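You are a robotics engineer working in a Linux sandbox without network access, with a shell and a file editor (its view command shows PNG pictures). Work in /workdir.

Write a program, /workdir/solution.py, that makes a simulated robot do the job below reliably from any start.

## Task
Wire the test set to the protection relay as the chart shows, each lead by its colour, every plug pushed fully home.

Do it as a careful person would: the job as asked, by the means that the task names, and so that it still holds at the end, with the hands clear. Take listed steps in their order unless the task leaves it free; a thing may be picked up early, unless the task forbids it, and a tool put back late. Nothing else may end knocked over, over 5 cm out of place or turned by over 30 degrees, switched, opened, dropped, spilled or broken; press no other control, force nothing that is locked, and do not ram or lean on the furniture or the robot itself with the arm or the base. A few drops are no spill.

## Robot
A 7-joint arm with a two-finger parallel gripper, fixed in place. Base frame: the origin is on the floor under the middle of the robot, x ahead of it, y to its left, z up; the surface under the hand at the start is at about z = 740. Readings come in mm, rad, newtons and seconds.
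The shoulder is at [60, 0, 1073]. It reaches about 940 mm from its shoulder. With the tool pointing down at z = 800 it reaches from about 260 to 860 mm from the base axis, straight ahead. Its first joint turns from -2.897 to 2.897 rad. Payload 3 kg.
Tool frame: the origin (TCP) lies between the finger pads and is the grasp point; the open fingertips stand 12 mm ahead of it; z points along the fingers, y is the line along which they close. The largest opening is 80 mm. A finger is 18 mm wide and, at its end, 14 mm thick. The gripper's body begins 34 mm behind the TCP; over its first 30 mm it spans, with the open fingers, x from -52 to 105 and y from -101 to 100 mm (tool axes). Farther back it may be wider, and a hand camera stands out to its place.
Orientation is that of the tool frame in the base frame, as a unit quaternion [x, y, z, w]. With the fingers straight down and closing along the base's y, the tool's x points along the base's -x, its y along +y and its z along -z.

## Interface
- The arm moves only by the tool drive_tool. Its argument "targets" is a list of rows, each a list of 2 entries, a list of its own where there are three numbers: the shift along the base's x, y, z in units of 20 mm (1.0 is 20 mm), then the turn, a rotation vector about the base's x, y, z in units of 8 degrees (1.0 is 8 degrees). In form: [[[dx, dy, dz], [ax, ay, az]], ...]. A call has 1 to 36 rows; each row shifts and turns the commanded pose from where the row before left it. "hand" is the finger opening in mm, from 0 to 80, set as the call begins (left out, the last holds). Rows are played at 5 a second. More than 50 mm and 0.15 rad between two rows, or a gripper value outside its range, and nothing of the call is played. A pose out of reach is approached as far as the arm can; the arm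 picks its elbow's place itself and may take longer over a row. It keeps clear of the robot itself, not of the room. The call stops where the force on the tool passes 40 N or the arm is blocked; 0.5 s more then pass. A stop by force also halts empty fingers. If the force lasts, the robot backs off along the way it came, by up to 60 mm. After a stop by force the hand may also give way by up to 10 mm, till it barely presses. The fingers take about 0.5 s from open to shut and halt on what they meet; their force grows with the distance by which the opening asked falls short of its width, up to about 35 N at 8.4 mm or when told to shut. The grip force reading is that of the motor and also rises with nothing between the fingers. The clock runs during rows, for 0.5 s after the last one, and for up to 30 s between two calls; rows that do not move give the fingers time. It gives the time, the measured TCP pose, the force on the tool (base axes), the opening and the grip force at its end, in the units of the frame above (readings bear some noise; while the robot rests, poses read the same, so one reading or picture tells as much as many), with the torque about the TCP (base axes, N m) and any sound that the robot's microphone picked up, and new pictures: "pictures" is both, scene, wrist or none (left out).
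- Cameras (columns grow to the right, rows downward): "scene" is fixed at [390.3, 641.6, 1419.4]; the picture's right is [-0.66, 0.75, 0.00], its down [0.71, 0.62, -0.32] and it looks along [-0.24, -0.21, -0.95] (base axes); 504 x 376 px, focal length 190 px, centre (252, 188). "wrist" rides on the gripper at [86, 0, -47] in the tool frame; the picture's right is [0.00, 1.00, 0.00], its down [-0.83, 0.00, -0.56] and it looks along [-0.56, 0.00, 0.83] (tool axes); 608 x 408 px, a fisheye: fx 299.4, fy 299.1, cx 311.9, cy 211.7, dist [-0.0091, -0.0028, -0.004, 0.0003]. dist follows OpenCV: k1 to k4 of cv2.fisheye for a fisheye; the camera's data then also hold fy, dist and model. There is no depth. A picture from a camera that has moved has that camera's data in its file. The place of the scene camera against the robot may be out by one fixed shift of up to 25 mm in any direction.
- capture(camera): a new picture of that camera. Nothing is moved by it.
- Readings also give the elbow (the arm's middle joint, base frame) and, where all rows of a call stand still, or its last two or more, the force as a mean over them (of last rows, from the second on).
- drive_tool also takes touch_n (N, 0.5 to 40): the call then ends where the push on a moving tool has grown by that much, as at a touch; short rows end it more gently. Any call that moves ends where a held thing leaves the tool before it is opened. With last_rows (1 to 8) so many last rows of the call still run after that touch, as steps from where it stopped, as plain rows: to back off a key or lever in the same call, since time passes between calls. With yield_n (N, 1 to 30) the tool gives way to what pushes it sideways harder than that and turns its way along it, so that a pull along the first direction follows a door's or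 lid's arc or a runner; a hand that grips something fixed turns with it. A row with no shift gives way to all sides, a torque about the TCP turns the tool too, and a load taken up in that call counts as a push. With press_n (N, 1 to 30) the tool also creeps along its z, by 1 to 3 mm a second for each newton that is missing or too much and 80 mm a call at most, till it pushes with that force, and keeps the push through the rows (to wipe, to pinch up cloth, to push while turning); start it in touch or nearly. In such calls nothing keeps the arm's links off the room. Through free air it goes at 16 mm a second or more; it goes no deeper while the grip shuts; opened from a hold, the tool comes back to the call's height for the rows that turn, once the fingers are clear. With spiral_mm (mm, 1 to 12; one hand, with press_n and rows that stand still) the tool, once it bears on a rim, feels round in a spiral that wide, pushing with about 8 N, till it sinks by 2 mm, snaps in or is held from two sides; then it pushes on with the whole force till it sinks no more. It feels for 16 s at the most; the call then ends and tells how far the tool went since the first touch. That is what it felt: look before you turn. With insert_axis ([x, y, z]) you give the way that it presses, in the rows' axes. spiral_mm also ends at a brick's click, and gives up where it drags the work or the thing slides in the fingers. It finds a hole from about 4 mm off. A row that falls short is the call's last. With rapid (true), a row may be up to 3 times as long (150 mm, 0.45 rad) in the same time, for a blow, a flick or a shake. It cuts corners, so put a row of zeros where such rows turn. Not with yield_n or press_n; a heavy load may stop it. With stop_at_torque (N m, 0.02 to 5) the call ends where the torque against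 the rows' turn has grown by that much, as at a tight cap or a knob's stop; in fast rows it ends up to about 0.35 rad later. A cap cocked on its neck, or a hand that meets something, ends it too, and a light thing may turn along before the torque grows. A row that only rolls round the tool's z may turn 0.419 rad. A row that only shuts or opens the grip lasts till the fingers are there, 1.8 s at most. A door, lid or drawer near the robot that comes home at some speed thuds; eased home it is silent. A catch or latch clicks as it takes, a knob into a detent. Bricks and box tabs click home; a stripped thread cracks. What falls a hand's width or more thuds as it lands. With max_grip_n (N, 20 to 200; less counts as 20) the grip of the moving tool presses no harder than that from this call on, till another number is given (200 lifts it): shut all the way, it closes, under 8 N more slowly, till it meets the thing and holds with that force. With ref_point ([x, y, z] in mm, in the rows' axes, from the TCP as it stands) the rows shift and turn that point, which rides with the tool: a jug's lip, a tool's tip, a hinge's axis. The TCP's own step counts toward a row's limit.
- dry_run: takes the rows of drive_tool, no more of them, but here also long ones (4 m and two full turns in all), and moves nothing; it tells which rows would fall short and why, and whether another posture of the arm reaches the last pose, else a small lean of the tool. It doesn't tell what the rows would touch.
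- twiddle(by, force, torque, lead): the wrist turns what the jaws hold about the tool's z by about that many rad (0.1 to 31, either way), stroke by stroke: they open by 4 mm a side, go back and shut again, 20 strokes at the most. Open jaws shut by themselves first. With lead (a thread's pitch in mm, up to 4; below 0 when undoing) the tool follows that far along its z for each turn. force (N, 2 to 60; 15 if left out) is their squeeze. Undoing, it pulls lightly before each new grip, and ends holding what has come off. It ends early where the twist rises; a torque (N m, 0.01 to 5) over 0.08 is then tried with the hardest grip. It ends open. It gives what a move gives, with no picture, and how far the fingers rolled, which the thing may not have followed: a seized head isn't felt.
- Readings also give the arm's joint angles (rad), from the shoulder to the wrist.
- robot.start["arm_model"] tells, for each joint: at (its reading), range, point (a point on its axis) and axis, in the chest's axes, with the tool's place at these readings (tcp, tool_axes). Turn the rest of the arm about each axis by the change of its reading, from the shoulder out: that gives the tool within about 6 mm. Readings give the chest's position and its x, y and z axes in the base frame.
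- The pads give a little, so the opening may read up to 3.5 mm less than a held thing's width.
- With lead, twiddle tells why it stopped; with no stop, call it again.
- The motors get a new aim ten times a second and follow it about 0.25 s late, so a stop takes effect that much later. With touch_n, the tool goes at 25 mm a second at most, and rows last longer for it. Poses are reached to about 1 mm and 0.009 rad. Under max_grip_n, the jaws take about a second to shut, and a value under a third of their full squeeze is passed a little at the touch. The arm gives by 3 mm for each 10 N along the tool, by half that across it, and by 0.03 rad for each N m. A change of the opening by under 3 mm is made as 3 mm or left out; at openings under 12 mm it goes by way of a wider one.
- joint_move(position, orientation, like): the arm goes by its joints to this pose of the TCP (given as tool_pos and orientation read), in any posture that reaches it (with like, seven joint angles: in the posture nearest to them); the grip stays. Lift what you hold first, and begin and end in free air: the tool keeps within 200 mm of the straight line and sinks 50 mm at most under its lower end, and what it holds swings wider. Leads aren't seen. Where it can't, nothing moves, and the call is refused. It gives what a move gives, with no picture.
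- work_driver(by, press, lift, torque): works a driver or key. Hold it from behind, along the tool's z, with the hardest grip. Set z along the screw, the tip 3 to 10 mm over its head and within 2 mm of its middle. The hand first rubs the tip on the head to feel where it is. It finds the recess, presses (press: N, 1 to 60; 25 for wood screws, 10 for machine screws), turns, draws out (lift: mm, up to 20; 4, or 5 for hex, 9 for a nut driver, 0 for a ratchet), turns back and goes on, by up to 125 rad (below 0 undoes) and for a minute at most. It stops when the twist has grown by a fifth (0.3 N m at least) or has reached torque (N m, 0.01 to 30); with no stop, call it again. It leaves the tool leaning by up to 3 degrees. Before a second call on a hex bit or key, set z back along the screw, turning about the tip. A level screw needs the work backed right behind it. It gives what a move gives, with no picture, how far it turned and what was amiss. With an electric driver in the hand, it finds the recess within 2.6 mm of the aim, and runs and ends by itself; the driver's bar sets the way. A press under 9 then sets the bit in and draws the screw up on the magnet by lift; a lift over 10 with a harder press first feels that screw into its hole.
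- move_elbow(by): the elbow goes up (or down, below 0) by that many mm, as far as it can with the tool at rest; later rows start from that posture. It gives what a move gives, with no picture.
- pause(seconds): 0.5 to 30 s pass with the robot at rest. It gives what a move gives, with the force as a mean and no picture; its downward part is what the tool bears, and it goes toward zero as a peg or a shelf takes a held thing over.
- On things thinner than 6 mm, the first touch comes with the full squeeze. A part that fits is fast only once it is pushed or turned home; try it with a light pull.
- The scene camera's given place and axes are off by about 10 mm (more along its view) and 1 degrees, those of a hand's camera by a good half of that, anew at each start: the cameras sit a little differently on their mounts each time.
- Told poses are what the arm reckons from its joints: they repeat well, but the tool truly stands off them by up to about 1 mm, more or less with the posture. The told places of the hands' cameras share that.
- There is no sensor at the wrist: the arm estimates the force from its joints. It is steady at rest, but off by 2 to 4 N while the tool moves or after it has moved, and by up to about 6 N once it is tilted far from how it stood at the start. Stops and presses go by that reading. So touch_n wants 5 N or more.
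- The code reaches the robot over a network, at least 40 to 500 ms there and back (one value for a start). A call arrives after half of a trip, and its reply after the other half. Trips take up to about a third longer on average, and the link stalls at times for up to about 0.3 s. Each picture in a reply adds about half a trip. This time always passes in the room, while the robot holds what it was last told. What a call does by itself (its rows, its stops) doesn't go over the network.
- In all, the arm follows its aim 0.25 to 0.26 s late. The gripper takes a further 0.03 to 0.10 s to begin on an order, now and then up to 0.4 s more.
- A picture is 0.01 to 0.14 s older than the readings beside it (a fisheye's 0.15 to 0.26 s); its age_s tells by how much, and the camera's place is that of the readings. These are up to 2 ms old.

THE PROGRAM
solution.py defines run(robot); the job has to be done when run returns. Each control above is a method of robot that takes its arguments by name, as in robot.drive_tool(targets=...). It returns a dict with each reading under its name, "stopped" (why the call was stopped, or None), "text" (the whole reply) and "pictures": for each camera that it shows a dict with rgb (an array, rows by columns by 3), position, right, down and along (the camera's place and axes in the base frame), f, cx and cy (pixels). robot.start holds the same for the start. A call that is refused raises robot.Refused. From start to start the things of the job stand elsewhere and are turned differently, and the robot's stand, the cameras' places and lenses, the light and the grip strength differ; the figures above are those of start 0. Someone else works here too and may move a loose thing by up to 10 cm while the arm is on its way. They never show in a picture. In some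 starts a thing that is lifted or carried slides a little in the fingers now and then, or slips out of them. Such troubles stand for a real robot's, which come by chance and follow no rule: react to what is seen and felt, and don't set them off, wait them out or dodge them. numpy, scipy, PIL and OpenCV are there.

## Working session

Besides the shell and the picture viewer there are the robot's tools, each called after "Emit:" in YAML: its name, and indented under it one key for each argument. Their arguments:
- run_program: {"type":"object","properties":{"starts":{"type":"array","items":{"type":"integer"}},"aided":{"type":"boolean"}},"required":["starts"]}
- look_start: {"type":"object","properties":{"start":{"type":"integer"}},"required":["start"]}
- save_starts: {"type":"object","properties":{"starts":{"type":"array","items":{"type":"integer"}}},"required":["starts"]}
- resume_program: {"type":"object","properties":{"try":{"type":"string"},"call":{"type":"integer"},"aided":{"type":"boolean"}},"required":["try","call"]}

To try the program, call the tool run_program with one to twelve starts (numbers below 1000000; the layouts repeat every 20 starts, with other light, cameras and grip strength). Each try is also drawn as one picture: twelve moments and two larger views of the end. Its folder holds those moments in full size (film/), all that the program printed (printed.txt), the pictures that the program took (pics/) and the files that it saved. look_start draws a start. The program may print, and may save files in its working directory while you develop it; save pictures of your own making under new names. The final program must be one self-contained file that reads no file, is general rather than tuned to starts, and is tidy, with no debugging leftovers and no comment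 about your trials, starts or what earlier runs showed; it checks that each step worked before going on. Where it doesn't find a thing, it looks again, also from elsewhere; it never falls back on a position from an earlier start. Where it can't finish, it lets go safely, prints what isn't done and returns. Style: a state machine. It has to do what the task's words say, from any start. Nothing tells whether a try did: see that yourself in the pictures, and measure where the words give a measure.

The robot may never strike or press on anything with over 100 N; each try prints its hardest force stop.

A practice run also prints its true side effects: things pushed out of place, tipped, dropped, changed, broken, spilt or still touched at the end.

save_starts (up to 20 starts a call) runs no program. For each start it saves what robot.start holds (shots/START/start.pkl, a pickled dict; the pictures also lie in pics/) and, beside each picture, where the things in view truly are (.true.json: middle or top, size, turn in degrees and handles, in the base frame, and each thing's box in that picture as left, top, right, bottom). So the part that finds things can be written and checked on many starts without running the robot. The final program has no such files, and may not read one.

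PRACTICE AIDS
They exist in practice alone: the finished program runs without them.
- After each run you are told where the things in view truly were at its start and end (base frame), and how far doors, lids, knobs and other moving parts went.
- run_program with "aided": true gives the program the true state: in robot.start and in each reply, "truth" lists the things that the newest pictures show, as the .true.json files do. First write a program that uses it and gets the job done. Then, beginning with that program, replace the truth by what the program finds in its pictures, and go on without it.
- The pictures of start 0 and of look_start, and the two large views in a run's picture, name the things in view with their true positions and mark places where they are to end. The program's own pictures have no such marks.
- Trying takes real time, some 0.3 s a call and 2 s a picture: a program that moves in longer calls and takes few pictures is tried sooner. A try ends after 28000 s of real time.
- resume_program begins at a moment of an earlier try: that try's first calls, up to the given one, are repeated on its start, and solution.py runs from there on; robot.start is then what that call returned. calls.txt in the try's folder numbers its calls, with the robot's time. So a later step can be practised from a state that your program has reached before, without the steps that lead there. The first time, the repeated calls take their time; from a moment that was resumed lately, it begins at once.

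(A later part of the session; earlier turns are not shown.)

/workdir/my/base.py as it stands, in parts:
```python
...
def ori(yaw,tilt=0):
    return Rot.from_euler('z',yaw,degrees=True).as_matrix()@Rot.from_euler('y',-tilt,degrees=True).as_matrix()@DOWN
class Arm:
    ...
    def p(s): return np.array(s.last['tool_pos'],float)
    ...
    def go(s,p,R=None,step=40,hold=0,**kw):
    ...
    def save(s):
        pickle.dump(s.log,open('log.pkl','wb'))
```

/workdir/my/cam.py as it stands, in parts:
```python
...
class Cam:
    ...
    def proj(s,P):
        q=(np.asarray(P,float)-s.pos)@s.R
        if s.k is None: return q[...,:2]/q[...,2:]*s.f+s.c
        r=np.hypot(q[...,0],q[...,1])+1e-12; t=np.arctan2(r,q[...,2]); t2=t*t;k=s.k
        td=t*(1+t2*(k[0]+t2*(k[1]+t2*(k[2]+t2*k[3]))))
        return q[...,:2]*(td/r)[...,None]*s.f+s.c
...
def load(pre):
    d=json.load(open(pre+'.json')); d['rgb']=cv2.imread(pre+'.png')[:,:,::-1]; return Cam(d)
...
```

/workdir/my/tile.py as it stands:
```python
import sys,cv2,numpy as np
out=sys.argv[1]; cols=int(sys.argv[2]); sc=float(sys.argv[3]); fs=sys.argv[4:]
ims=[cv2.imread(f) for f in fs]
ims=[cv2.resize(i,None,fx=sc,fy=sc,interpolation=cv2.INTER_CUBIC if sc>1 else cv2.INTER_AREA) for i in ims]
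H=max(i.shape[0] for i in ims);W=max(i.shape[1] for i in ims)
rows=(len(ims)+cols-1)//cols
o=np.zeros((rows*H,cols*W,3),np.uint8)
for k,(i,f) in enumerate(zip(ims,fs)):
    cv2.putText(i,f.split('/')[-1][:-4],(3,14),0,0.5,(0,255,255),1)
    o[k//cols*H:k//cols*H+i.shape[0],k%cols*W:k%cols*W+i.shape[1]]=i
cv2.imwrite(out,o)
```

View /workdir/my/t.png

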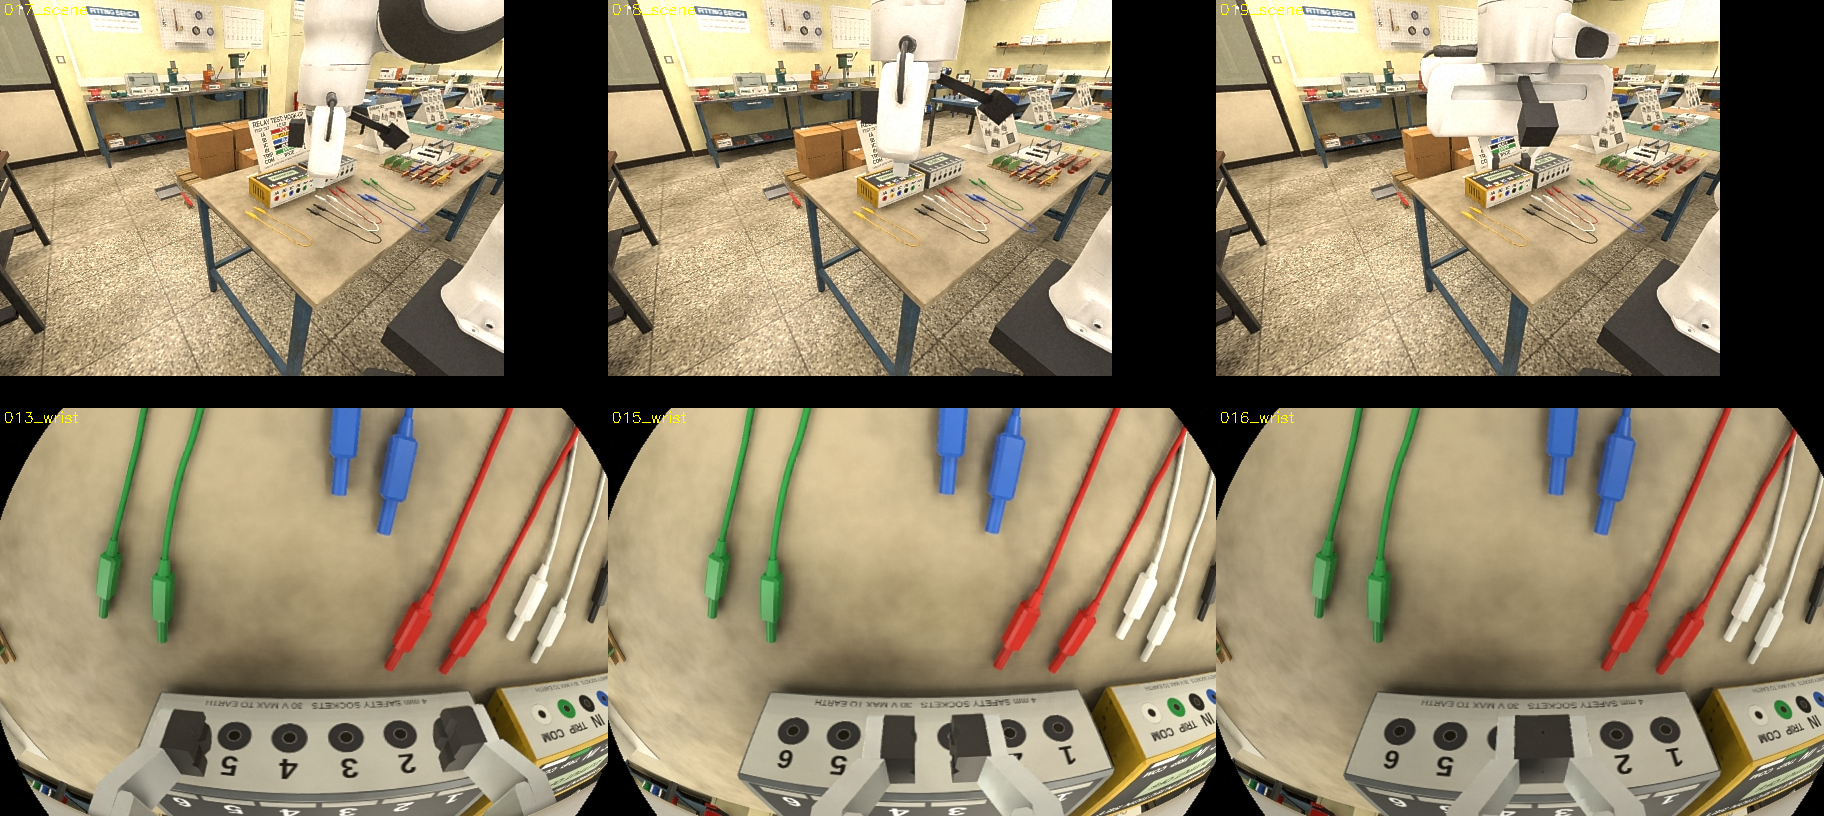

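```bash
cd /workdir/my; cat > t2.py <<'E'
from cam import *
import pickle,sys
from scipy.optimize import least_squares
from scipy.spatial.transform import Rotation as Rot
log=pickle.load(open('../runs/004_start1/log.pkl','rb'))[:10]
cams=[Cam(l['pictures']['wrist']) for l in log]
for l,c in zip(log,cams):
    R=Rot.from_quat(l['orientation']).as_matrix()
    print(np.round(R.T@(c.pos-l['tool_pos']),2),np.round(R.T@c.R[:,2],4),np.round(R.T@c.R[:,0],4))
def sample(c,P):
    uv=c.proj(P).astype(np.float32)
    return cv2.remap(c.rgb.astype(np.float32),uv[...,0],uv[...,1],cv2.INTER_CUBIC),uv
def ring(c,P,side,white):
    up=np.array([0,0,1.])
    r0=4.0 if white else 11
    for span in (3,1.5,1.2):
        a=np.arange(48)*np.pi/24; d=np.outer(np.cos(a),side)+np.outer(np.sin(a),up)
        rs=r0+np.arange(-span,span+.01,.1)
        im,uv=sample(c,P+d[:,None]*rs[None,:,None])
        if uv.min()<2 or uv[...,0].max()>605 or uv[...,1].max()>405: return None
        g=np.linalg.norm(im[:,4:]-im[:,:-4],axis=-1); w=np.maximum(g-0.6*g.max(1,keepdims=True),0); r=(w*rs[2:-2]).sum(1)/(w.sum(1)+1e-9)
        A=np.c_[np.cos(a),np.sin(a),np.ones(48)]; wt=np.ones(48)
        for _ in range(8):
            x=np.linalg.lstsq(A*wt[:,None],r*wt,rcond=None)[0]; e=r-A@x; wt=1/np.sqrt(1+(e/0.25)**2)
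        P=P+x[0]*side+x[1]*up
    return c.proj(P),x[2],np.mean(abs(e)<0.4)
def socks(b,pitch=38):
    side=np.array([-np.sin(b[3]),np.cos(b[3]),0]); return b[:3]+np.outer(2.5-np.arange(6),side)*pitch,side
boxes=np.array([[662.5,14,782.5,-0.04],[660,-279,782,0.03]])
x=np.r_[np.zeros(6),boxes.ravel(),38,0]
import copy
def corr(c,x):
    d=copy.copy(c); d.pos=c.pos+c.R@x[:3]; d.R=c.R@Rot.from_rotvec(x[3:6]).as_matrix(); d.f=c.f*(1+x[15]); return d
for it in range(4):
    obs=[]
    for i,c in enumerate(cams):
        for b in range(2):
            S,side=socks(x[6+4*b:10+4*b],x[14])
            for k in range(6):
                if np.linalg.norm(S[k]-c.pos)>300: continue
                r=ring(corr(c,x),S[k],side,b==0 and k==5)
                if r and r[2]>0.75: obs.append((i,b,k,r[0],r[1],r[2]))
    def res(x):
        cc=[corr(c,x) for c in cams];S=[socks(x[6+4*b:10+4*b],x[14])[0] for b in range(2)]
        return np.r_[np.concatenate([cc[i].proj(S[b][k])-uv for i,b,k,uv,_,_ in obs]),x[15]*(1 if it==3 else 1e5)]
    s=least_squares(res,x,loss='soft_l1',f_scale=0.3,x_scale='jac');x=s.x
    print(len(obs),'rms',np.sqrt(np.mean(s.fun**2)),np.round(x[:3],2),np.round(np.degrees(x[3:6]),2),np.round(x[6:],4))
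    if it==2: pickle.dump(x,open('cal1.pkl','wb'))
for i in range(10):
    print(i,[(b,k,np.round(s.fun[2*j:2*j+2],1).tolist(),round(float(o[4]),1)) for j,o in enumerate(obs) for _,b,k in [o[:3]] if o[0]==i])
x=pickle.load(open('cal1.pkl','rb'))
ims=[]
for b,i in ((0,1),(1,6)):
    S,side=socks(x[6+4*b:10+4*b]);u,v=np.meshgrid(np.arange(150,-150,-.2),np.arange(55,-50,-.2))
    im,_=sample(corr(cams[i],x),x[6+4*b:9+4*b]+u[...,None]*side+v[...,None]*[0,0,1]);ims.append(im)
cv2.imwrite('t.png',np.vstack(ims)[:,:,::-1])
E
rm -f t.png; python3 t2.py
```

```text
[ 86.2   -0.23 -47.3 ] [-0.5631  0.001   0.8264] [ 5.e-04  1.e+00 -8.e-04]
[ 86.59   0.   -47.35] [-5.629e-01  6.000e-04  8.265e-01] [1.3e-03 1.0e+00 2.0e-04]
[ 86.57   0.1  -47.31] [-0.5631  0.      0.8264] [-3.e-04  1.e+00 -2.e-04]
[ 86.34  -0.14 -47.04] [-5.637e-01  8.000e-04  8.260e-01] [ 1.e-03  1.e+00 -3.e-04]
[ 86.51  -0.15 -47.47] [-0.5624  0.0013  0.8268] [ 1.6e-03  1.0e+00 -5.0e-04]
[ 86.02   0.14 -47.43] [-5.618e-01  2.000e-04  8.273e-01] [ 1.e-04  1.e+00 -2.e-04]
[ 86.56   0.34 -47.46] [-5.619e-01  6.000e-04  8.272e-01] [-1.e-04  1.e+00 -8.e-04]
[ 86.34   0.12 -47.36] [-0.5626  0.      0.8268] [1.e-04 1.e+00 0.e+00]
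[ 86.45   0.15 -47.2 ] [-5.635e-01  1.000e-04  8.261e-01] [8.e-04 1.e+00 5.e-04]
[ 86.19  -0.33 -47.06] [-5.637e-01  6.000e-04  8.260e-01] [0.0012 1.     0.    ]
52 rms 0.22965666000907653 [-3.64  2.12  3.56] [-0.43  0.34  0.06] [ 6.656512e+02  1.069580e+01  7.844069e+02 -2.930000e-02  6.606219e+02
 -2.786685e+02  7.843785e+02  6.500000e-03  3.800810e+01  0.000000e+00]
58 rms 0.1946931695615042 [-4.28  2.43  3.8 ] [-0.44  0.41  0.05] [ 6.658736e+02  1.029020e+01  7.846276e+02 -2.860000e-02  6.606405e+02
 -2.787770e+02  7.846313e+02  2.300000e-03  3.799660e+01  0.000000e+00]
58 rms 0.19405438538100336 [-4.28  2.42  3.8 ] [-0.44  0.41  0.05] [ 6.658724e+02  1.029150e+01  7.846162e+02 -2.860000e-02  6.606377e+02
 -2.787711e+02  7.846256e+02  2.300000e-03  3.799700e+01  0.000000e+00]
58 rms 0.1932155293643776 [-4.27  2.36  3.49] [-0.44  0.41  0.05] [ 6.658880e+02  1.028820e+01  7.845647e+02 -2.870000e-02  6.606505e+02
 -2.787742e+02  7.845734e+02  2.300000e-03  3.800350e+01  1.400000e-03]
0 []
1 [(0, 0, [0.1, 0.3], 11.8), (0, 1, [-0.1, 0.2], 11.7), (0, 2, [0.1, 0.2], 11.8), (0, 3, [0.2, 0.2], 11.8), (0, 4, [0.0, 0.1], 11.8), (0, 5, [0.1, 0.3], 4.5), (1, 0, [-0.1, 0.1], 11.7)]
2 [(0, 0, [0.0, -0.1], 11.6), (0, 1, [-0.1, -0.2], 11.5), (0, 2, [0.0, -0.1], 11.8), (0, 3, [0.1, -0.1], 11.8), (0, 4, [0.0, -0.2], 11.8), (0, 5, [-0.2, -0.2], 4.5), (1, 0, [-0.0, -0.1], 11.9), (1, 1, [-0.2, -0.3], 11.8)]
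3 [(0, 0, [0.4, -0.2], 11.8), (0, 1, [-0.0, 0.1], 11.7), (0, 2, [0.1, 0.2], 11.8), (0, 3, [-0.0, 0.1], 11.7), (0, 4, [-0.1, 0.2], 11.7), (0, 5, [0.0, 0.3], 4.3)]
4 [(0, 1, [-0.3, -0.3], 11.7), (0, 2, [0.1, -0.1], 11.8), (0, 3, [-0.0, -0.2], 11.8), (0, 4, [-0.2, -0.2], 11.8), (1, 0, [0.1, 0.1], 11.7)]
5 [(0, 3, [0.3, -0.2], 11.7), (0, 4, [0.3, -0.1], 11.8), (0, 5, [0.2, -0.1], 4.4), (1, 0, [0.3, -0.2], 11.8), (1, 1, [0.1, -0.3], 11.8), (1, 2, [0.1, -0.3], 11.8)]
6 [(0, 5, [-0.3, 0.1], 4.4), (1, 0, [-0.4, 0.0], 11.8), (1, 1, [-0.5, 0.0], 11.8), (1, 2, [-0.2, 0.0], 11.8), (1, 3, [-0.1, -0.0], 11.8), (1, 4, [-0.2, -0.1], 11.8), (1, 5, [0.1, -0.2], 11.8)]
7 [(1, 0, [0.0, 0.1], 11.6), (1, 1, [-0.1, 0.0], 11.7), (1, 2, [0.0, 0.2], 11.7), (1, 3, [0.1, 0.1], 11.8), (1, 4, [-0.1, 0.1], 11.8), (1, 5, [0.1, 0.1], 11.8)]
8 [(0, 4, [-0.0, -0.3], 11.8), (0, 5, [-0.2, -0.0], 4.5), (1, 0, [-0.1, -0.1], 11.8), (1, 1, [-0.2, -0.1], 11.8), (1, 2, [-0.0, -0.1], 11.8), (1, 3, [-0.0, -0.1], 11.7), (1, 4, [-0.2, -0.0], 11.6), (1, 5, [-0.1, -0.2], 11.5)]
9 [(0, 5, [-0.1, 0.4], 4.4), (1, 1, [0.0, 0.4], 11.8), (1, 2, [0.4, 0.4], 11.8), (1, 3, [0.5, 0.4], 11.8), (1, 4, [0.4, 0.3], 11.8)][ WARN:0@1.384] global loadsave.cpp:1063 imwrite_ Unsupported depth image for selected encoder is fallbacked to CV_8U.
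```

View /workdir/my/t.png

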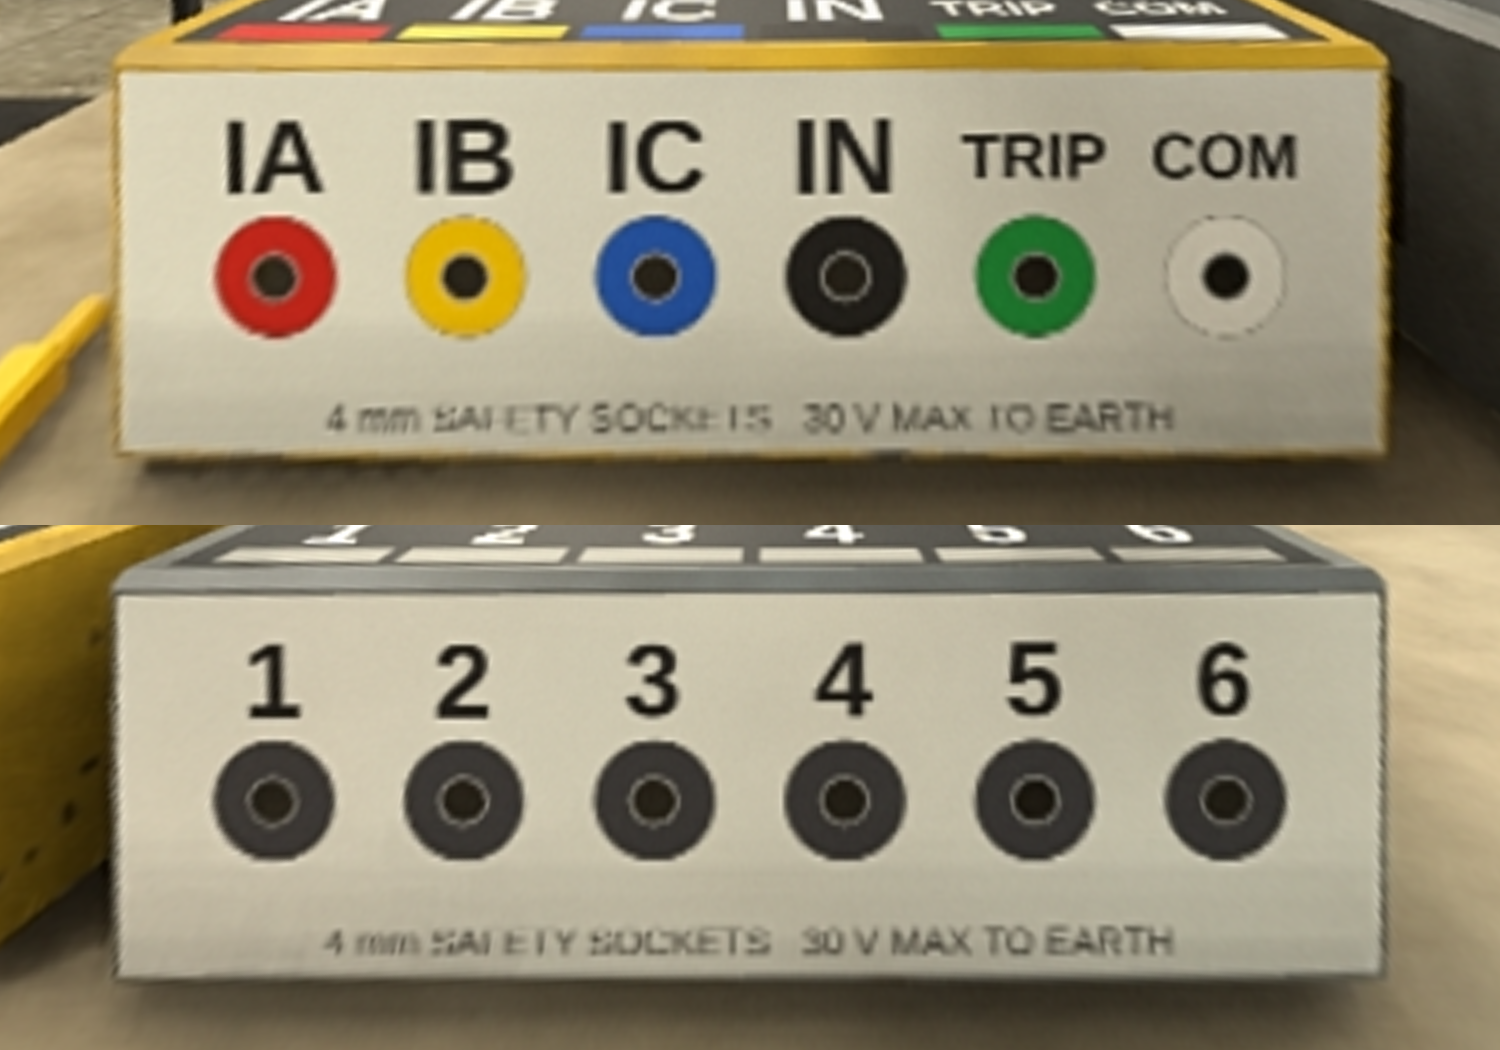

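```bash
cd /workdir; cat > solution.py <<'E'
import sys
sys.path.insert(0,'/workdir/my')
from base import *
def u(y): return np.array([np.cos(np.radians(y)),np.sin(np.radians(y)),0])
def run(robot):
    a=Arm(robot)
    kw=dict(pictures='wrist',hold=2)
    T=12
    yaw=-16; g=np.array([608,-176,746.])+u(yaw)*(-10)
    a.go(g+[0,0,120],ori(yaw,T),hand=26)
    a.go(g+[0,0,30],ori(yaw,T),**kw)
    a.go(g+[0,0,4],ori(yaw,T),step=5,touch_n=6,**kw)
    print(a.last['text'])
    a.go(a.p+[0,0,1.5],ori(yaw,T),**kw)
    a.go(a.p,ori(yaw,T),hand=0,**kw)
    print(a.last['text'])
    dz=a.p[2]-746
    a.go(a.p+[-15,0,40],ori(yaw,T),step=15,**kw)
    S=np.array([660.64,-278.77,784.6]); by=0.13
    s=S+u(by+90)*38*2.5
    a.go(s-u(by)*(41.5+10)+[0,0,dz],ori(by,T),step=15,**kw)
    a.go(s-u(by)*(41.5+2)+[0,0,dz],ori(by,T),step=15,**kw)
    a.go(s-u(by)*(41.5-12)+[0,0,dz],ori(by,T),step=3,touch_n=6,**kw)
    print(a.last['text'])
    a.last=robot.drive_tool(targets=[[[0,0,0],[0,0,0]]]*10,press_n=28,spiral_mm=4,insert_axis=list(u(by)),pictures='wrist')
    a.log.append(a.last)
    print(a.last['text'])
    a.go(a.p,None,hand=24,**kw)
    a.go(a.p+[0,0,50],None,**kw)
    a.go([560,-140,900],ori(0,10),pictures='both',hold=2)
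    a.save()
E
```

```text
(no output)
```

Emit:
run_program:
  starts: [1]

```text
start 1: the program ran to its end; ended at 26 s after 13 calls; force stops 0; side effects: none; picture: runs/005_start1/film.png
truly, at the start (base frame, mm): red test lead middle [469.0, -156.0, 743.0]; red plug middle [608.0, -176.0, 746.0], turned -106.0 degrees; red plug middle [601.0, -221.0, 746.0], turned -106.0 degrees; yellow test lead middle [543.0, 172.0, 743.0]; yellow plug middle [679.0, 218.0, 746.0], turned -80.0 degrees; yellow plug middle [687.0, 173.0, 746.0], turned -80.0 degrees; blue test lead middle [354.0, -234.0, 742.0]; blue plug middle [503.0, -242.0, 746.0], turned -97.0 degrees; blue plug middle [483.0, -269.0, 746.0], turned -93.0 degrees; black test lead middle [418.0, -25.0, 743.0]; black plug middle [556.0, 12.0, 746.0], turned -84.0 degrees; black plug middle [561.0, -32.0, 746.0], turned -84.0 degrees; green test lead middle [436.0, -349.0, 743.0]; green plug middle [577.0, -379.0, 746.0], turned -107.0 degrees; green plug middle [559.0, -419.0, 746.0], turned -119.0 degrees; white test lead middle [450.0, -89.0, 745.0]
truly, at the end (base frame, mm): red test lead middle [494.0, -178.0, 753.0]; red plug middle [647.0, -185.0, 785.0], turned -90.0 degrees; red plug middle [612.0, -224.0, 746.0], turned -92.0 degrees; yellow test lead middle [543.0, 172.0, 743.0]; yellow plug middle [679.0, 218.0, 746.0], turned -80.0 degrees; yellow plug middle [687.0, 173.0, 746.0], turned -80.0 degrees; blue test lead middle [354.0, -234.0, 742.0]; blue plug middle [503.0, -242.0, 746.0], turned -97.0 degrees; blue plug middle [483.0, -269.0, 746.0], turned -93.0 degrees; black test lead middle [418.0, -25.0, 743.0]; black plug middle [556.0, 12.0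, 746.0], turned -84.0 degrees; black plug middle [561.0, -32.0, 746.0], turned -84.0 degrees; green test lead middle [436.0, -349.0, 743.0]; green plug middle [577.0, -379.0, 746.0], turned -107.0 degrees; green plug middle [559.0, -419.0, 746.0], turned -119.0 degrees; white test lead middle [458.0, -105.0, 744.0]
54.9] rot err [-0.05  0.06 -0.06] F [-0.4, -1.7, 0.6] gap 11.6 None t 9.1
t: 9.1
tool_pos: [597.7, -173.2, 754.9]
orientation: [0.138, 0.985, -0.014, 0.104]
contact_force: [-0.4, -1.7, 0.6]
mean force: [-0.39, -1.69, 0.61]
ft_torque: [0.17, -0.09, 0.06]
finger_gap: 11.6
grasp_force: 40.1
joint angles: [-0.328, 0.611, 0.016, 2.246, 0.003, 0.073, -0.042]
elbow: [295.9, -79.1, 1283.9]
joints allow a turn about the tool's z of: [2.967, -4.538]
chest position: [0.1, -0.1, 1073.0]
chest axes: [[1.0, 0.0, 0.0], [0.0, 1.0, 0.0], [0.0, 0.0, 1.0]]
go [ 582.7 -173.2  794.9] -> [582.8, -173.4, 795.1] rot err [-0.05  0.06 -0.06] F [1.8, -1.1, -0.3] gap 11.4 None t 10.9
go [ 608.9 -183.9  793.5] -> [608.9, -183.4, 793.6] rot err [ 0.35 -0.07  0.05] F [0.7, -0.3, 0.7] gap 11.6 None t 12.6
go [ 616.9 -183.9  793.5] -> [616.7, -184.3, 793.7] rot err [-0.23  0.17  0.11] F [0.0, -1.0, 1.9] gap 11.6 None t 14.0
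go [ 630.9 -183.8  793.5] -> [629.5, -184.0, 793.7] rot err [ 0.23 -0.18  0.15] F [-4.0, -2.9, 2.1] gap 11.4 None t 16.1
t: 16.1
tool_pos: [629.5, -184.0, 793.7]
orientation: [0.0, 0.995, -0.002, 0.103]
contact_force: [-4.0, -2.9, 2.1]
mean force: [-3.92, -2.75, 2.12]
ft_torque: [0.18, -0.03, -0.07]
finger_gap: 11.4
grasp_force: 39.9
joint angles: [-0.482, 0.572, 0.152, 2.152, -0.058, 0.229, -0.307]
elbow: [277.9, -100.0, 1294.9]
joints allow a turn about the tool's z of: [3.142, -4.014]
chest position: [0.0, -0.1, 1073.0]
chest axes: [[1.0, 0.0, 0.0001], [0.0, 1.0, 0.0], [-0.0001, 0.0, 1.0]]
t: 20.7
tool_pos: [637.4, -183.9, 794.3]
orientation: [-0.002, 0.996, -0.001, 0.093]
contact_force: [0.0, -1.2, 0.5]
mean force: [-11.43, -1.81, 2.7]
ft_torque: [0.03, -0.04, -0.18]
finger_gap: 11.4
grasp_force: 40.1
joint angles: [-0.468, 0.585, 0.143, 2.114, -0.061, 0.272, -0.3]
elbow: [282.1, -99.0, 1291.0]
joints allow a turn about the tool's z of: [3.142, -4.014]
the tool went since the first touch: [6.4, -0.2, 0.4]
chest position: [0.2, -0.1, 1073.0]
chest axes: [[1.0, 0.0001, 0.0], [-0.0001, 1.0, 0.0], [0.0, 0.0, 1.0]]
heard: snap
stopped in row 10: it sank and bears again, or is held from two sides; the commanded pose is now the measured one
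go [ 637.4 -183.9  794.3] -> [637.4, -183.9, 794.3] rot err [0. 0. 0.] F [0.8, -0.4, 1.8] gap 24.5 None t 22.1
go [ 637.4 -183.9  844.3] -> [637.7, -184.4, 843.2] rot err [0. 0. 0.] F [0.4, -3.0, -0.9] gap 24.5 None t 23.7
go [ 560 -140  900] -> [559.7, -139.6, 900.3] rot err [-0.13 -0.13  0.22] F [1.8, -1.8, 1.1] gap 24.5 None t 25.4
```

```bash
cd /workdir; head -30 runs/005_start1/printed.txt | cut -c1-170; rm -f my/t.png; python3 my/tile.py my/t.png 3 1 $(ls runs/005_start1/pics/*_wrist.png | tail -n +2 | sed '2d;3d;5d') && echo ok
```

```text
go [ 598.4 -173.2  866. ] -> [599.0, -172.8, 865.9] rot err [-0.05 -0.05 -0.17] F [0.7, -2.2, 1.0] gap 25.7 None t 2.5
go [ 598.4 -173.2  776. ] -> [598.4, -174.4, 776.1] rot err [-0.02  0.17 -0.17] F [-0.5, -1.6, 1.5] gap 25.7 None t 4.2
go [ 598.4 -173.2  750. ] -> [597.3, -172.9, 753.7] rot err [-0.12 -0.03  0.53] F [0.5, -1.7, 0.8] gap 25.7 stopped in row 7: the force on the tool changed by as much as 
t: 6.4
tool_pos: [597.3, -172.9, 753.7]
orientation: [0.143, 0.984, -0.014, 0.103]
contact_force: [0.5, -1.7, 0.8]
ft_torque: [0.2, -0.03, 0.07]
finger_gap: 25.7
grasp_force: 0.2
joint angles: [-0.323, 0.614, 0.01, 2.246, 0.007, 0.073, -0.035]
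elbow: [297.2, -77.9, 1283.9]
joints allow a turn about the tool's z of: [2.967, -4.538]
chest position: [0.1, -0.1, 1073.0]
chest axes: [[1.0, 0.0, 0.0], [0.0, 1.0, 0.0], [0.0, 0.0, 1.0]]
stopped in row 7: the force on the tool changed by as much as was asked; the commanded pose now lies on the row's line, as far along as the tool got
go [ 597.3 -172.9  755.2] -> [597.7, -173.2, 754.9] rot err [-0.04  0.06 -0.17] F [-0.1, -1.9, 0.6] gap 25.7 None t 7.7
go [ 597.7 -173.2  754.9] -> [597.7, -173.2, 754.9] rot err [-0.05  0.06 -0.06] F [-0.4, -1.7, 0.6] gap 11.6 None t 9.1
t: 9.1
tool_pos: [597.7, -173.2, 754.9]
orientation: [0.138, 0.985, -0.014, 0.104]
contact_force: [-0.4, -1.7, 0.6]
mean force: [-0.39, -1.69, 0.61]
ft_torque: [0.17, -0.09, 0.06]
finger_gap: 11.6
grasp_force: 40.1
joint angles: [-0.328, 0.611, 0.016, 2.246, 0.003, 0.073, -0.042]
elbow: [295.9, -79.1, 1283.9]
joints allow a turn about the tool's z of: [2.967, -4.538]
chest position: [0.1, -0.1, 1073.0]
ok
```

View /workdir/my/t.png

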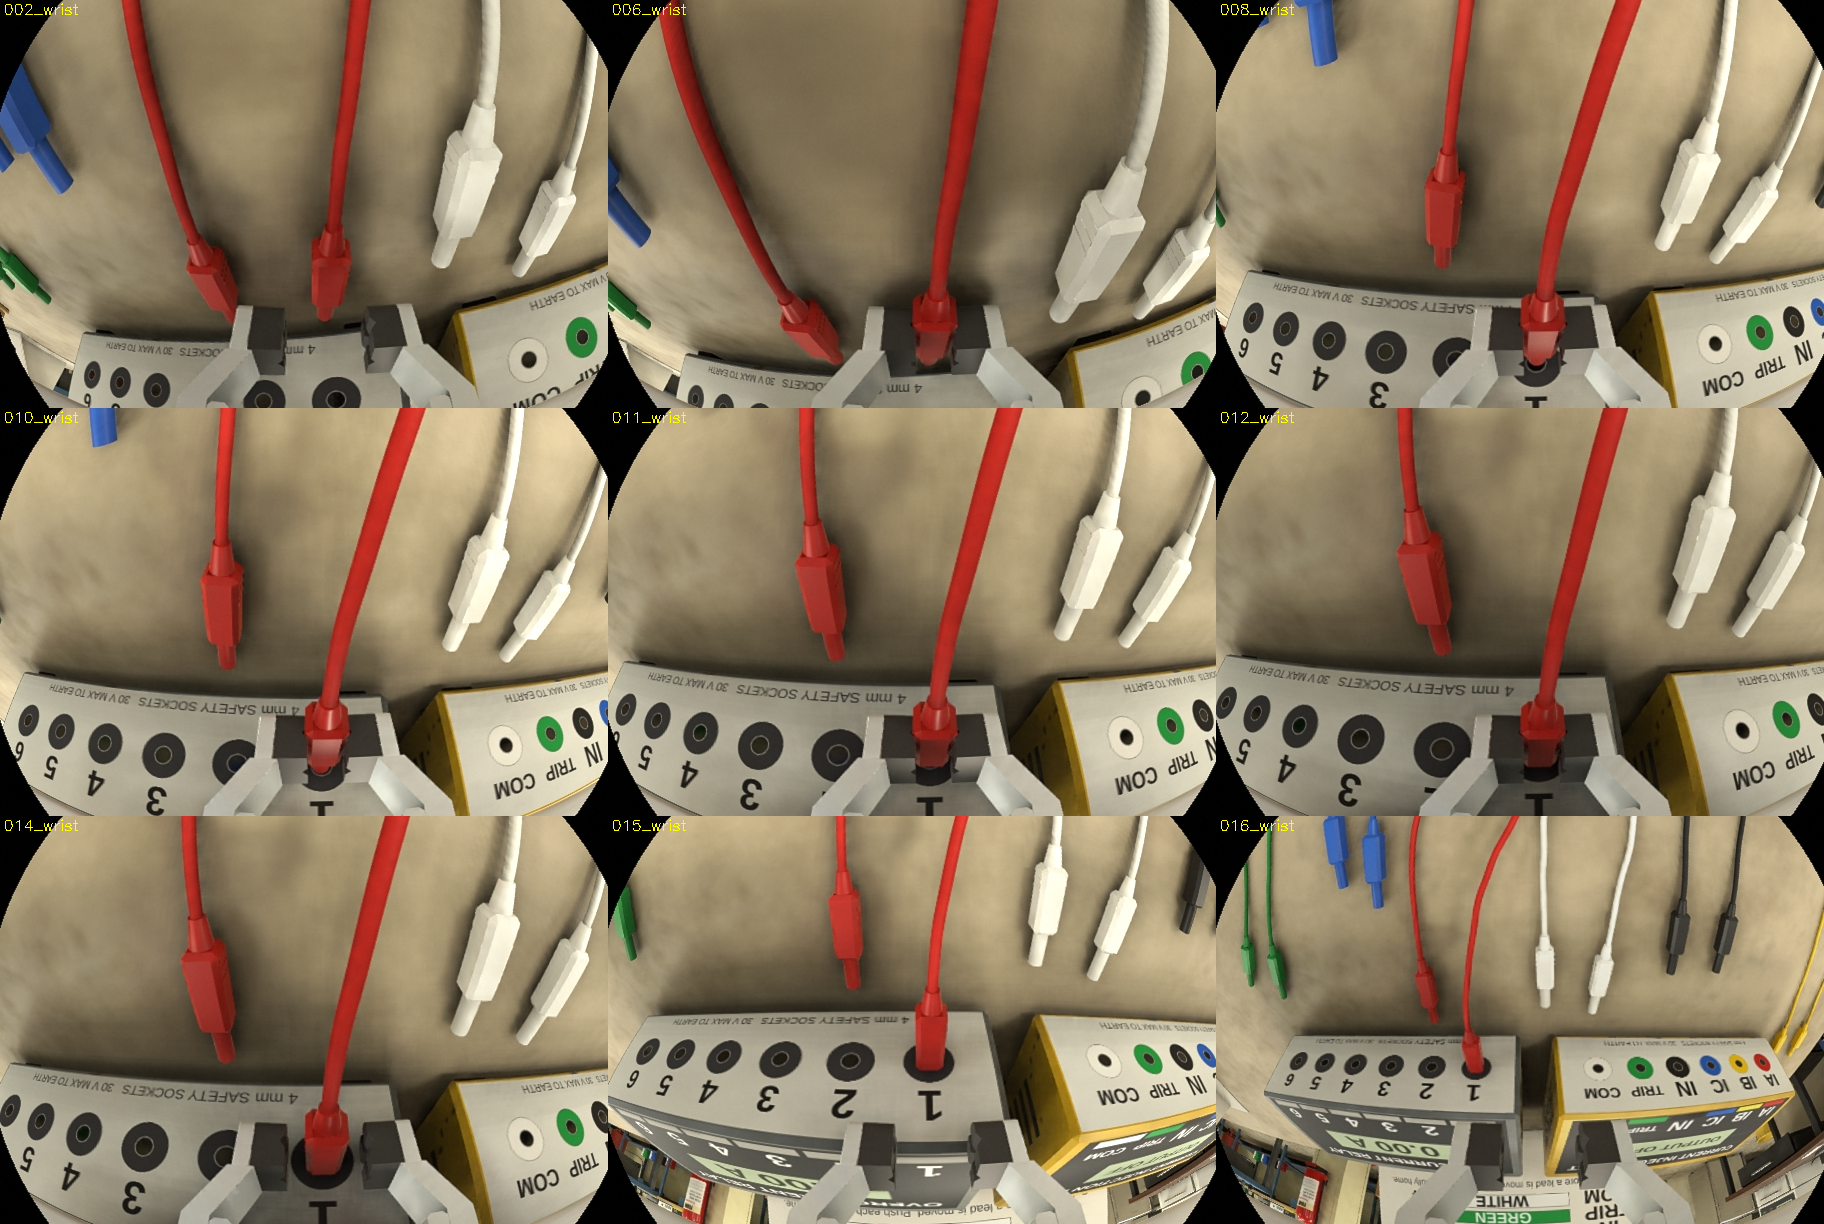

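```bash
mkdir -p /workdir/src; cd /workdir/src; cat > a_head.py <<'E'
"""Wire a current injection test set to a protection relay as its hook-up chart shows.

Lengths are in mm and angles in degrees, in the robot's base frame, unless said otherwise.
Only the hand camera is used; its true place on the hand is measured at the start.
"""
from dataclasses import dataclass
from functools import cached_property
from itertools import combinations, permutations, product

import cv2
import numpy as np
from scipy.optimize import least_squares
from scipy.spatial.transform import Rotation

# The leads, in the order of the test set's sockets and of the chart's rows.
COLOURS = ("red", "yellow", "blue", "black", "green", "white")

# The two instruments have the same case, with a row of six sockets in its upright front.
BENCH_Z = 740.0
SOCKET_HEIGHT = 45.0
SOCKET_PITCH = 38.0
RING_RADIUS = 11.8
HOLE_RADIUS = 4.4
CASE_HALF_WIDTH = 128.0
CASE_DEPTH = 155.0
CASE_HEIGHT = 88.0

UP = np.array([0.0, 0.0, 1.0])


# ---------------------------------------------------------------- geometry

def heading(yaw):
    """The level unit vector at this angle from the base's x."""
    a = np.radians(yaw)
    return np.stack([np.cos(a), np.sin(a), np.zeros_like(a)], -1)


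def bearing(v):
    return float(np.degrees(np.arctan2(v[1], v[0])))


def wrap(angle):
    return (angle + 180.0) % 360.0 - 180.0


def frame(yaw, pitch=0.0):
    """Axes (ahead, left, up) as columns; a positive pitch raises the first."""
    return Rotation.from_euler("ZY", [yaw, -pitch], degrees=True).as_matrix()


def hand_axes(yaw, tilt):
    """Tool axes: fingers down and leaning by tilt toward yaw, the camera behind them."""
    return frame(yaw, tilt) * [-1.0, 1.0, -1.0]


def grid(*axes):
    return np.stack(np.meshgrid(*axes, indexing="ij"), -1).reshape(-1, len(axes)).astype(float)


@dataclass
class Case:
    """An instrument: the middle of its row of sockets and the way that plugs go in."""
    centre: np.ndarray
    yaw: float

    @property
    def axes(self):
        return frame(self.yaw)

    def at(self, ahead, left, up):
        return self.centre + np.stack(np.broadcast_arrays(ahead, left, up), -1) @ self.axes.T

    def socket(self, index):
        return self.at(0.0, (2.5 - index) * SOCKET_PITCH, 0.0)

    def local(self, points):
        return (points - self.centre) @ self.axes

    def corners(self, margin=0.0):
        half = CASE_HALF_WIDTH + margin
        return self.at(*grid([-margin, CASE_DEPTH + margin], [-half, half],
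                             [4.0 - SOCKET_HEIGHT - margin, CASE_HEIGHT - SOCKET_HEIGHT + margin]).T)

    def distance(self, points):
        """How far the points are from the case."""
        p = self.local(points)
        out = np.stack([np.abs(p[..., 0] - CASE_DEPTH / 2) - CASE_DEPTH / 2, np.abs(p[..., 1]) - CASE_HALF_WIDTH,
                        p[..., 2] - (CASE_HEIGHT - SOCKET_HEIGHT)], -1)
        return np.linalg.norm(np.maximum(out, 0.0), axis=-1) + np.minimum(out.max(-1), 0.0)

E
cat > b_view.py <<'E'

# ---------------------------------------------------------------- the hand camera

class View:
    """One picture of the fisheye hand camera. mount is the camera's shift and turn from its told place."""

    def __init__(self, picture, mount):
        self.rgb = np.asarray(picture["rgb"], np.float32)
        self.focal = np.array([picture["f"], picture["fy"]])
        self.middle = np.array([picture["cx"], picture["cy"]])
        self.distortion = picture["dist"]
        self.told_position = np.asarray(picture["position"], float)
        self.told_axes = Rotation.from_matrix(np.array([picture[k] for k in ("right", "down", "along")]).T).as_matrix()
        self.remount(mount)

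    def remount(self, mount):
        self.position = self.told_position + self.told_axes @ mount[:3]
        self.axes = self.told_axes @ Rotation.from_rotvec(mount[3:], degrees=True).as_matrix()

    def stretch(self, angle):
        k, a = self.distortion, angle * angle
        return 1 + a * (k[0] + a * (k[1] + a * (k[2] + a * k[3])))

    def project(self, points):
        q = (points - self.position) @ self.axes
        radius = np.hypot(q[..., 0], q[..., 1]) + 1e-9
        angle = np.arctan2(radius, q[..., 2])
        return q[..., :2] * (angle * self.stretch(np.minimum(angle, 1.4)) / radius)[..., None] * self.focal + self.middle

    def rays(self, pixels):
        m = (np.asarray(pixels, float) - self.middle) / self.focal
        bent = np.linalg.norm(m, axis=-1, keepdims=True) + 1e-9
        angle = bent
        for _ in range(4):
            angle = bent / self.stretch(angle)
        return np.concatenate([m * np.sin(angle) / bent, np.cos(angle)], -1) @ self.axes.T

    def on_level(self, pixels, z):
        """Where the pixels' rays come down to the height z."""
        rays = self.rays(pixels)
        return self.position + rays * (z - self.position[2]) / np.minimum(rays[..., 2:], -1e-3)

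    def within(self, pixels):
        """Which pixels lie in the lit part of the picture."""
        size = np.array(self.rgb.shape[1::-1])
        return (np.all((pixels > 1) & (pixels < size - 2), -1)
                & (np.linalg.norm(pixels - self.middle, axis=-1) < 1.0 * self.focal[0]))

    def sample(self, image, points):
        """The values of a picture-sized array at points in space (a 2-d array of them)."""
        uv = self.project(points).astype(np.float32)
        return cv2.remap(image, uv[..., 0], uv[..., 1], cv2.INTER_LINEAR)

    @cached_property
    def hues(self):
        """Masks of the four saturated lead colours, which hold under any of the room's lights."""
        hue, saturation, value = np.moveaxis(cv2.cvtColor(self.rgb, cv2.COLOR_RGB2HSV), -1, 0)
        lit = value > 30
        return {"red": lit & (saturation > 0.55) & ((hue < 17) | (hue > 335)),
                "yellow": lit & (saturation > 0.62) & (hue > 33) & (hue < 68),
                "green": lit & (saturation > 0.38) & (hue > 95) & (hue < 170),
                "blue": lit & (saturation > 0.40) & (hue > 195) & (hue < 250)}


def blob_centres(mask, smallest, largest):
    _, _, stats, centres = cv2.connectedComponentsWithStats(mask.astype(np.uint8))
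    area = stats[1:, cv2.CC_STAT_AREA]
    return centres[1:][(area >= smallest) & (area <= largest)]

E
cat > c_cases.py <<'E'

# ---------------------------------------------------------------- finding the instruments

def find_ring(view, case, index, radius):
    """The pixel in the middle of a socket's round edge, or None where that is not seen near its place."""
    angles = np.linspace(0, 2 * np.pi, 48, endpoint=False)
    basis = np.stack([np.cos(angles), np.sin(angles), np.ones(48)], 1)
    plane = case.axes[:, 1:].T
    spokes = basis[:, :2] @ plane
    centre = case.socket(index)
    for span in (0.45 * radius, 2.0, 1.4):
        radii = radius + np.linspace(-span, span, 41)
        points = centre + spokes[:, None] * radii[:, None]
        if not view.within(view.project(points[:, -1])).all():
            return None
        colours = view.sample(view.rgb, points)
        step = np.linalg.norm(colours[:, 6:] - colours[:, :-6], axis=-1)
        weight = np.maximum(step - 0.6 * step.max(1, keepdims=True), 0) + 1e-9
        edge = weight @ radii[3:-3] / weight.sum(1)
        trust = np.ones(48)
        for _ in range(8):
            fit = np.linalg.lstsq(basis * trust[:, None], edge * trust, rcond=None)[0]
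            trust = 1 / np.hypot(1, (edge - basis @ fit) / (0.2 * span))
        centre = centre + fit[:2] @ plane
    round_enough = np.mean(np.abs(edge - basis @ fit) < 0.5) > 0.75 and abs(fit[2] - radius) < 0.9
    return view.project(centre) if round_enough and np.median(step.max(1)) > 10 else None


def find_rings(view, case, white_last, reach=330.0):
    """{socket index: pixel}. The white ring hardly stands out from the panel, so its hole is taken."""
    found = {}
    for index in range(6):
        to_camera = case.local(view.position) - case.local(case.socket(index))
        distance = np.linalg.norm(to_camera)
        if distance < reach and -to_camera[0] > 0.3 * distance:
            pixel = find_ring(view, case, index, HOLE_RADIUS if white_last and index == 5 else RING_RADIUS)
            if pixel is not None:
                found[index] = pixel
    return found


def case_through(points, indices):
    """The case whose sockets of these indices lie nearest to the points."""
    offsets = (2.5 - np.asarray(indices, float)) * SOCKET_PITCH
    left, centre = np.polyfit(offsets, np.asarray(points), 1)
    return Case(centre, wrap(bearing(left) - 90.0))


def confirm_case(view, case, white_last, needed):
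    rings = find_rings(view, case, white_last, reach=700.0)
    if len(rings) < needed:
        return None
    return case_through(view.on_level(np.array(list(rings.values())), case.centre[2]), list(rings))


def find_test_set(view):
    """The test set, known by its red, yellow, blue and green rings in a row."""
    z = BENCH_Z + SOCKET_HEIGHT
    spots = {colour: view.on_level(blob_centres(mask, 8, 2500), z) for colour, mask in view.hues.items()}
    if min(len(found) for found in spots.values()) == 0:
        return None
    for red, green in product(spots["red"], spots["green"]):
        if abs(np.linalg.norm(red - green) - 4 * SOCKET_PITCH) > 14:
            continue
        guess = case_through([red, green], [0, 4])
        if all(np.linalg.norm(spots[colour] - guess.socket(COLOURS.index(colour)), axis=1).min() < 9
               for colour in ("yellow", "blue")):
            case = confirm_case(view, guess, True, 3)
            if case:
                return case
    return None


def find_relay(view, test_set):
    """The relay, known by its six dark rings in a row."""
    grey = view.rgb.mean(-1)
    dark = grey < 0.62 * cv2.morphologyEx(grey, cv2.MORPH_CLOSE, np.ones((35, 35)))
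    spots = view.on_level(blob_centres(dark, 40, 2500), test_set.centre[2])
    spots = spots[(np.linalg.norm(spots - test_set.centre, axis=1) < 700) & (test_set.distance(spots) > 15)]
    for first, last in permutations(spots, 2):
        if abs(np.linalg.norm(first - last) - 5 * SOCKET_PITCH) > 14:
            continue
        guess = case_through([first, last], [0, 5])
        if all(np.linalg.norm(spots - guess.socket(i), axis=1).min() < 7 for i in range(1, 5)):
            case = confirm_case(view, guess, False, 4)
            if case:
                return case
    return None


def calibrate(views, cases, mount):
    """Fit the camera's mount and both cases to the sockets in all views. Gives (mount, cases, error in px)."""
    def unpack(x):
        return [Case(np.array([x[7 + 3 * i], x[8 + 3 * i], x[6]]), x[9 + 3 * i]) for i in range(2)]

    def misfit(x, sightings):
        fitted = unpack(x)
        errors = [x[:3] / 40, x[3:6] / 4]
        for view in views:
            view.remount(x[:6])
        for view, which, rings in sightings:
            errors.append((view.project(fitted[which].socket(np.array(list(rings)))) - list(rings.values())).ravel())
        return np.concatenate(errors)

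    x = np.concatenate([mount, [cases[0].centre[2]]] + [[*case.centre[:2], case.yaw] for case in cases])
    for _ in range(4):
        misfit(x, [])
        sightings = [(view, which, find_rings(view, case, which == 0))
                     for view in views for which, case in enumerate(unpack(x))]
        sightings = [s for s in sightings if s[2]]
        x = least_squares(misfit, x, args=(sightings,), loss="soft_l1", f_scale=0.4).x
    errors = misfit(x, sightings)[6:]
    enough = all(sum(which == i and len(rings) >= 3 for _, which, rings in sightings) >= 2 for i in range(2))
    return x[:6], unpack(x), float(np.sqrt(np.mean(errors ** 2))) if enough else np.inf

E
cat > ../my/t3.py <<'E'
import sys,pickle,time
exec(''.join(open(f'/workdir/src/{f}.py').read() for f in ['a_head','b_view','c_cases']))
for s in range(20):
    d=pickle.load(open(f'/workdir/shots/{s}/start.pkl','rb'))
    v=View(d['pictures']['wrist'],np.zeros(6)); t=time.time()
    c=find_test_set(v); r=c and find_relay(v,c)
    print(s,c and (c.centre.round(),round(c.yaw,1)),r and (r.centre.round(),round(r.yaw,1)),round(time.time()-t,2))
E
python3 ../my/t3.py
```

```text
0 (array([420., 566., 785.]), 46.2) None 0.03
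1 (array([656.,   8., 785.]), -1.3) (array([ 652., -278.,  785.]), 0.4) 0.04
2 (array([ 415., -424.,  785.]), -44.6) (array([ 231., -636.,  785.]), -42.8) 0.03
3 (array([595.,  45., 785.]), 0.2) (array([ 589., -230.,  785.]), -2.7) 0.03
4 None None 0.0
5 (array([468., 540., 785.]), 45.1) (array([670., 340., 785.]), 45.8) 0.03
6 None None 0.0
7 (array([612.,  88., 785.]), -0.0) None 0.02
8 (array([354., 549., 785.]), 45.4) (array([553., 365., 785.]), 42.9) 0.03
9 (array([502., 567., 785.]), 45.5) (array([701., 376., 785.]), 42.1) 0.03
10 (array([599.,  81., 785.]), 2.7) (array([ 595., -201.,  785.]), 2.1) 0.03
11 (array([616., 103., 785.]), -2.8) None 0.03
12 (array([ 428., -428.,  785.]), -46.7) (array([ 229., -631.,  785.]), -44.7) 0.03
13 (array([509., 511., 785.]), 46.3) None 0.02
14 (array([467., 471., 785.]), 44.8) None 0.02
15 (array([612.,  54., 785.]), 0.4) None 0.02
16 (array([659.,  58., 785.]), 0.1) (array([ 652., -232.,  785.]), 0.4) 0.03
17 None None 0.01
18 (array([486., 503., 785.]), 47.5) (array([686., 300., 785.]), 45.2) 0.03
19 (array([609.,  54., 785.]), -1.3) (array([ 600., -218.,  785.]), -0.4) 0.03
```

```bash
cd /workdir/src; cat > g_arm.py <<'E'

# ---------------------------------------------------------------- the arm

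STILL = [[0.0, 0.0, 0.0], [0.0, 0.0, 0.0]]


class Arm:
    """Straight moves of the tool through given poses, and the newest readings."""

    def __init__(self, robot):
        self.robot = robot
        self.reply = robot.start

    @property
    def position(self):
        return np.array(self.reply["tool_pos"], float)

    @property
    def axes(self):
        return Rotation.from_quat(self.reply["orientation"]).as_matrix()

    @property
    def gap(self):
        return self.reply["finger_gap"]

    def drive(self, rows, **options):
        self.reply = self.robot.drive_tool(targets=rows, **options)
        return not self.reply["stopped"]

    def rows_to(self, poses, step):
        position, axes, rows = self.position, self.axes, []
        for goal, goal_axes in poses:
            goal_axes = axes if goal_axes is None else goal_axes
            shift = goal - position
            turn = Rotation.from_matrix(goal_axes @ axes.T).as_rotvec(degrees=True)
            count = int(np.ceil(max(np.linalg.norm(shift) / step, np.linalg.norm(turn) / 7.5, 1)))
            rows += [[(shift / count / 20).tolist(), (turn / count / 8).tolist()]] * count
            position, axes = goal, goal_axes
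        return rows

    def move(self, *poses, step=40.0, settle=0, **options):
        """Go through the poses (position, axes or None) at step mm a row. True if nothing stopped it."""
        rows = self.rows_to(poses, step) + [STILL] * settle
        while len(rows) > 36:
            if not self.drive(rows[:30], **{k: v for k, v in options.items() if k != "pictures"}):
                return False
            rows = rows[30:]
        return self.drive(rows, **options)

    def set_gap(self, gap):
        self.drive([STILL] * 2, hand=gap)

    def picture_from(self, *poses, **options):
        self.move(*poses, settle=2, pictures="wrist", **options)
        if self.reply["stopped"] or "wrist" not in (self.reply.get("pictures") or {}):
            self.reply = {**self.reply, **self.robot.capture(camera="wrist")}
        return self.reply["pictures"]["wrist"]

E
cat > z_collect.py <<'E'
import pickle,time
CAM=np.array([86.3,0,-47.3])
def run(robot):
    t0=time.time()
    arm=Arm(robot); mount=np.zeros(6); out={}
    def look(cam,yaw,tilt,**kw):
        R=hand_axes(yaw,tilt); p=cam-R@CAM
        pic=arm.picture_from((p,R),**kw)
        if np.linalg.norm(arm.position-p)>3 or arm.reply['stopped']: print('short',p.round(),arm.position,arm.reply['stopped'])
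        return pic
    ts=find_test_set(View(robot.start['pictures']['wrist'],mount))
    for y in (0,45,-45):
        if ts: break
        ts=find_test_set(View(look(heading(y)*300+UP*1030,y,15),mount))
    v=View(look(ts.at(-230,-140,190),ts.yaw,12),mount)
    rl=find_relay(v,ts); ts=find_test_set(v) or ts
    pics=[]
    for c,l,y,t in [(ts,-70,30,28),(ts,70,-30,5),(rl,0,0,30),(rl,70,-30,10),(rl,-70,30,0)]:
        pics.append(look(c.at(-140,l,105 if t>20 else 135),c.yaw+y,t))
    views=[View(p,mount) for p in pics]
    mount,(ts,rl),err=calibrate(views,[ts,rl],mount)
    print('mount',mount.round(2),np.linalg.norm(mount[:3]).round(2),np.linalg.norm(mount[3:]).round(2),'err',round(err,2),ts.centre.round(1),round(ts.yaw,1),rl.centre.round(1),round(rl.yaw,1),ts.local(rl.centre).round())
    mid=Case((ts.centre+rl.centre)/2,(ts.yaw+rl.yaw)/2)
    out=dict(mount=mount,cases=[(c.centre,c.yaw) for c in (ts,rl)],cal=pics)
    out['over']=[look(mid.at(-190,l,225),mid.yaw,-15) for l in (-250,0,250)]
    out['chart']=look(mid.at(-50,0,220),mid.yaw,48)
    pickle.dump(out,open('data.pkl','wb'))
    print('wall',round(time.time()-t0),'sim',arm.reply['t'])
E
cat a_head.py b_view.py c_cases.py g_arm.py z_collect.py > ../solution.py
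```

```text
(no output)
```

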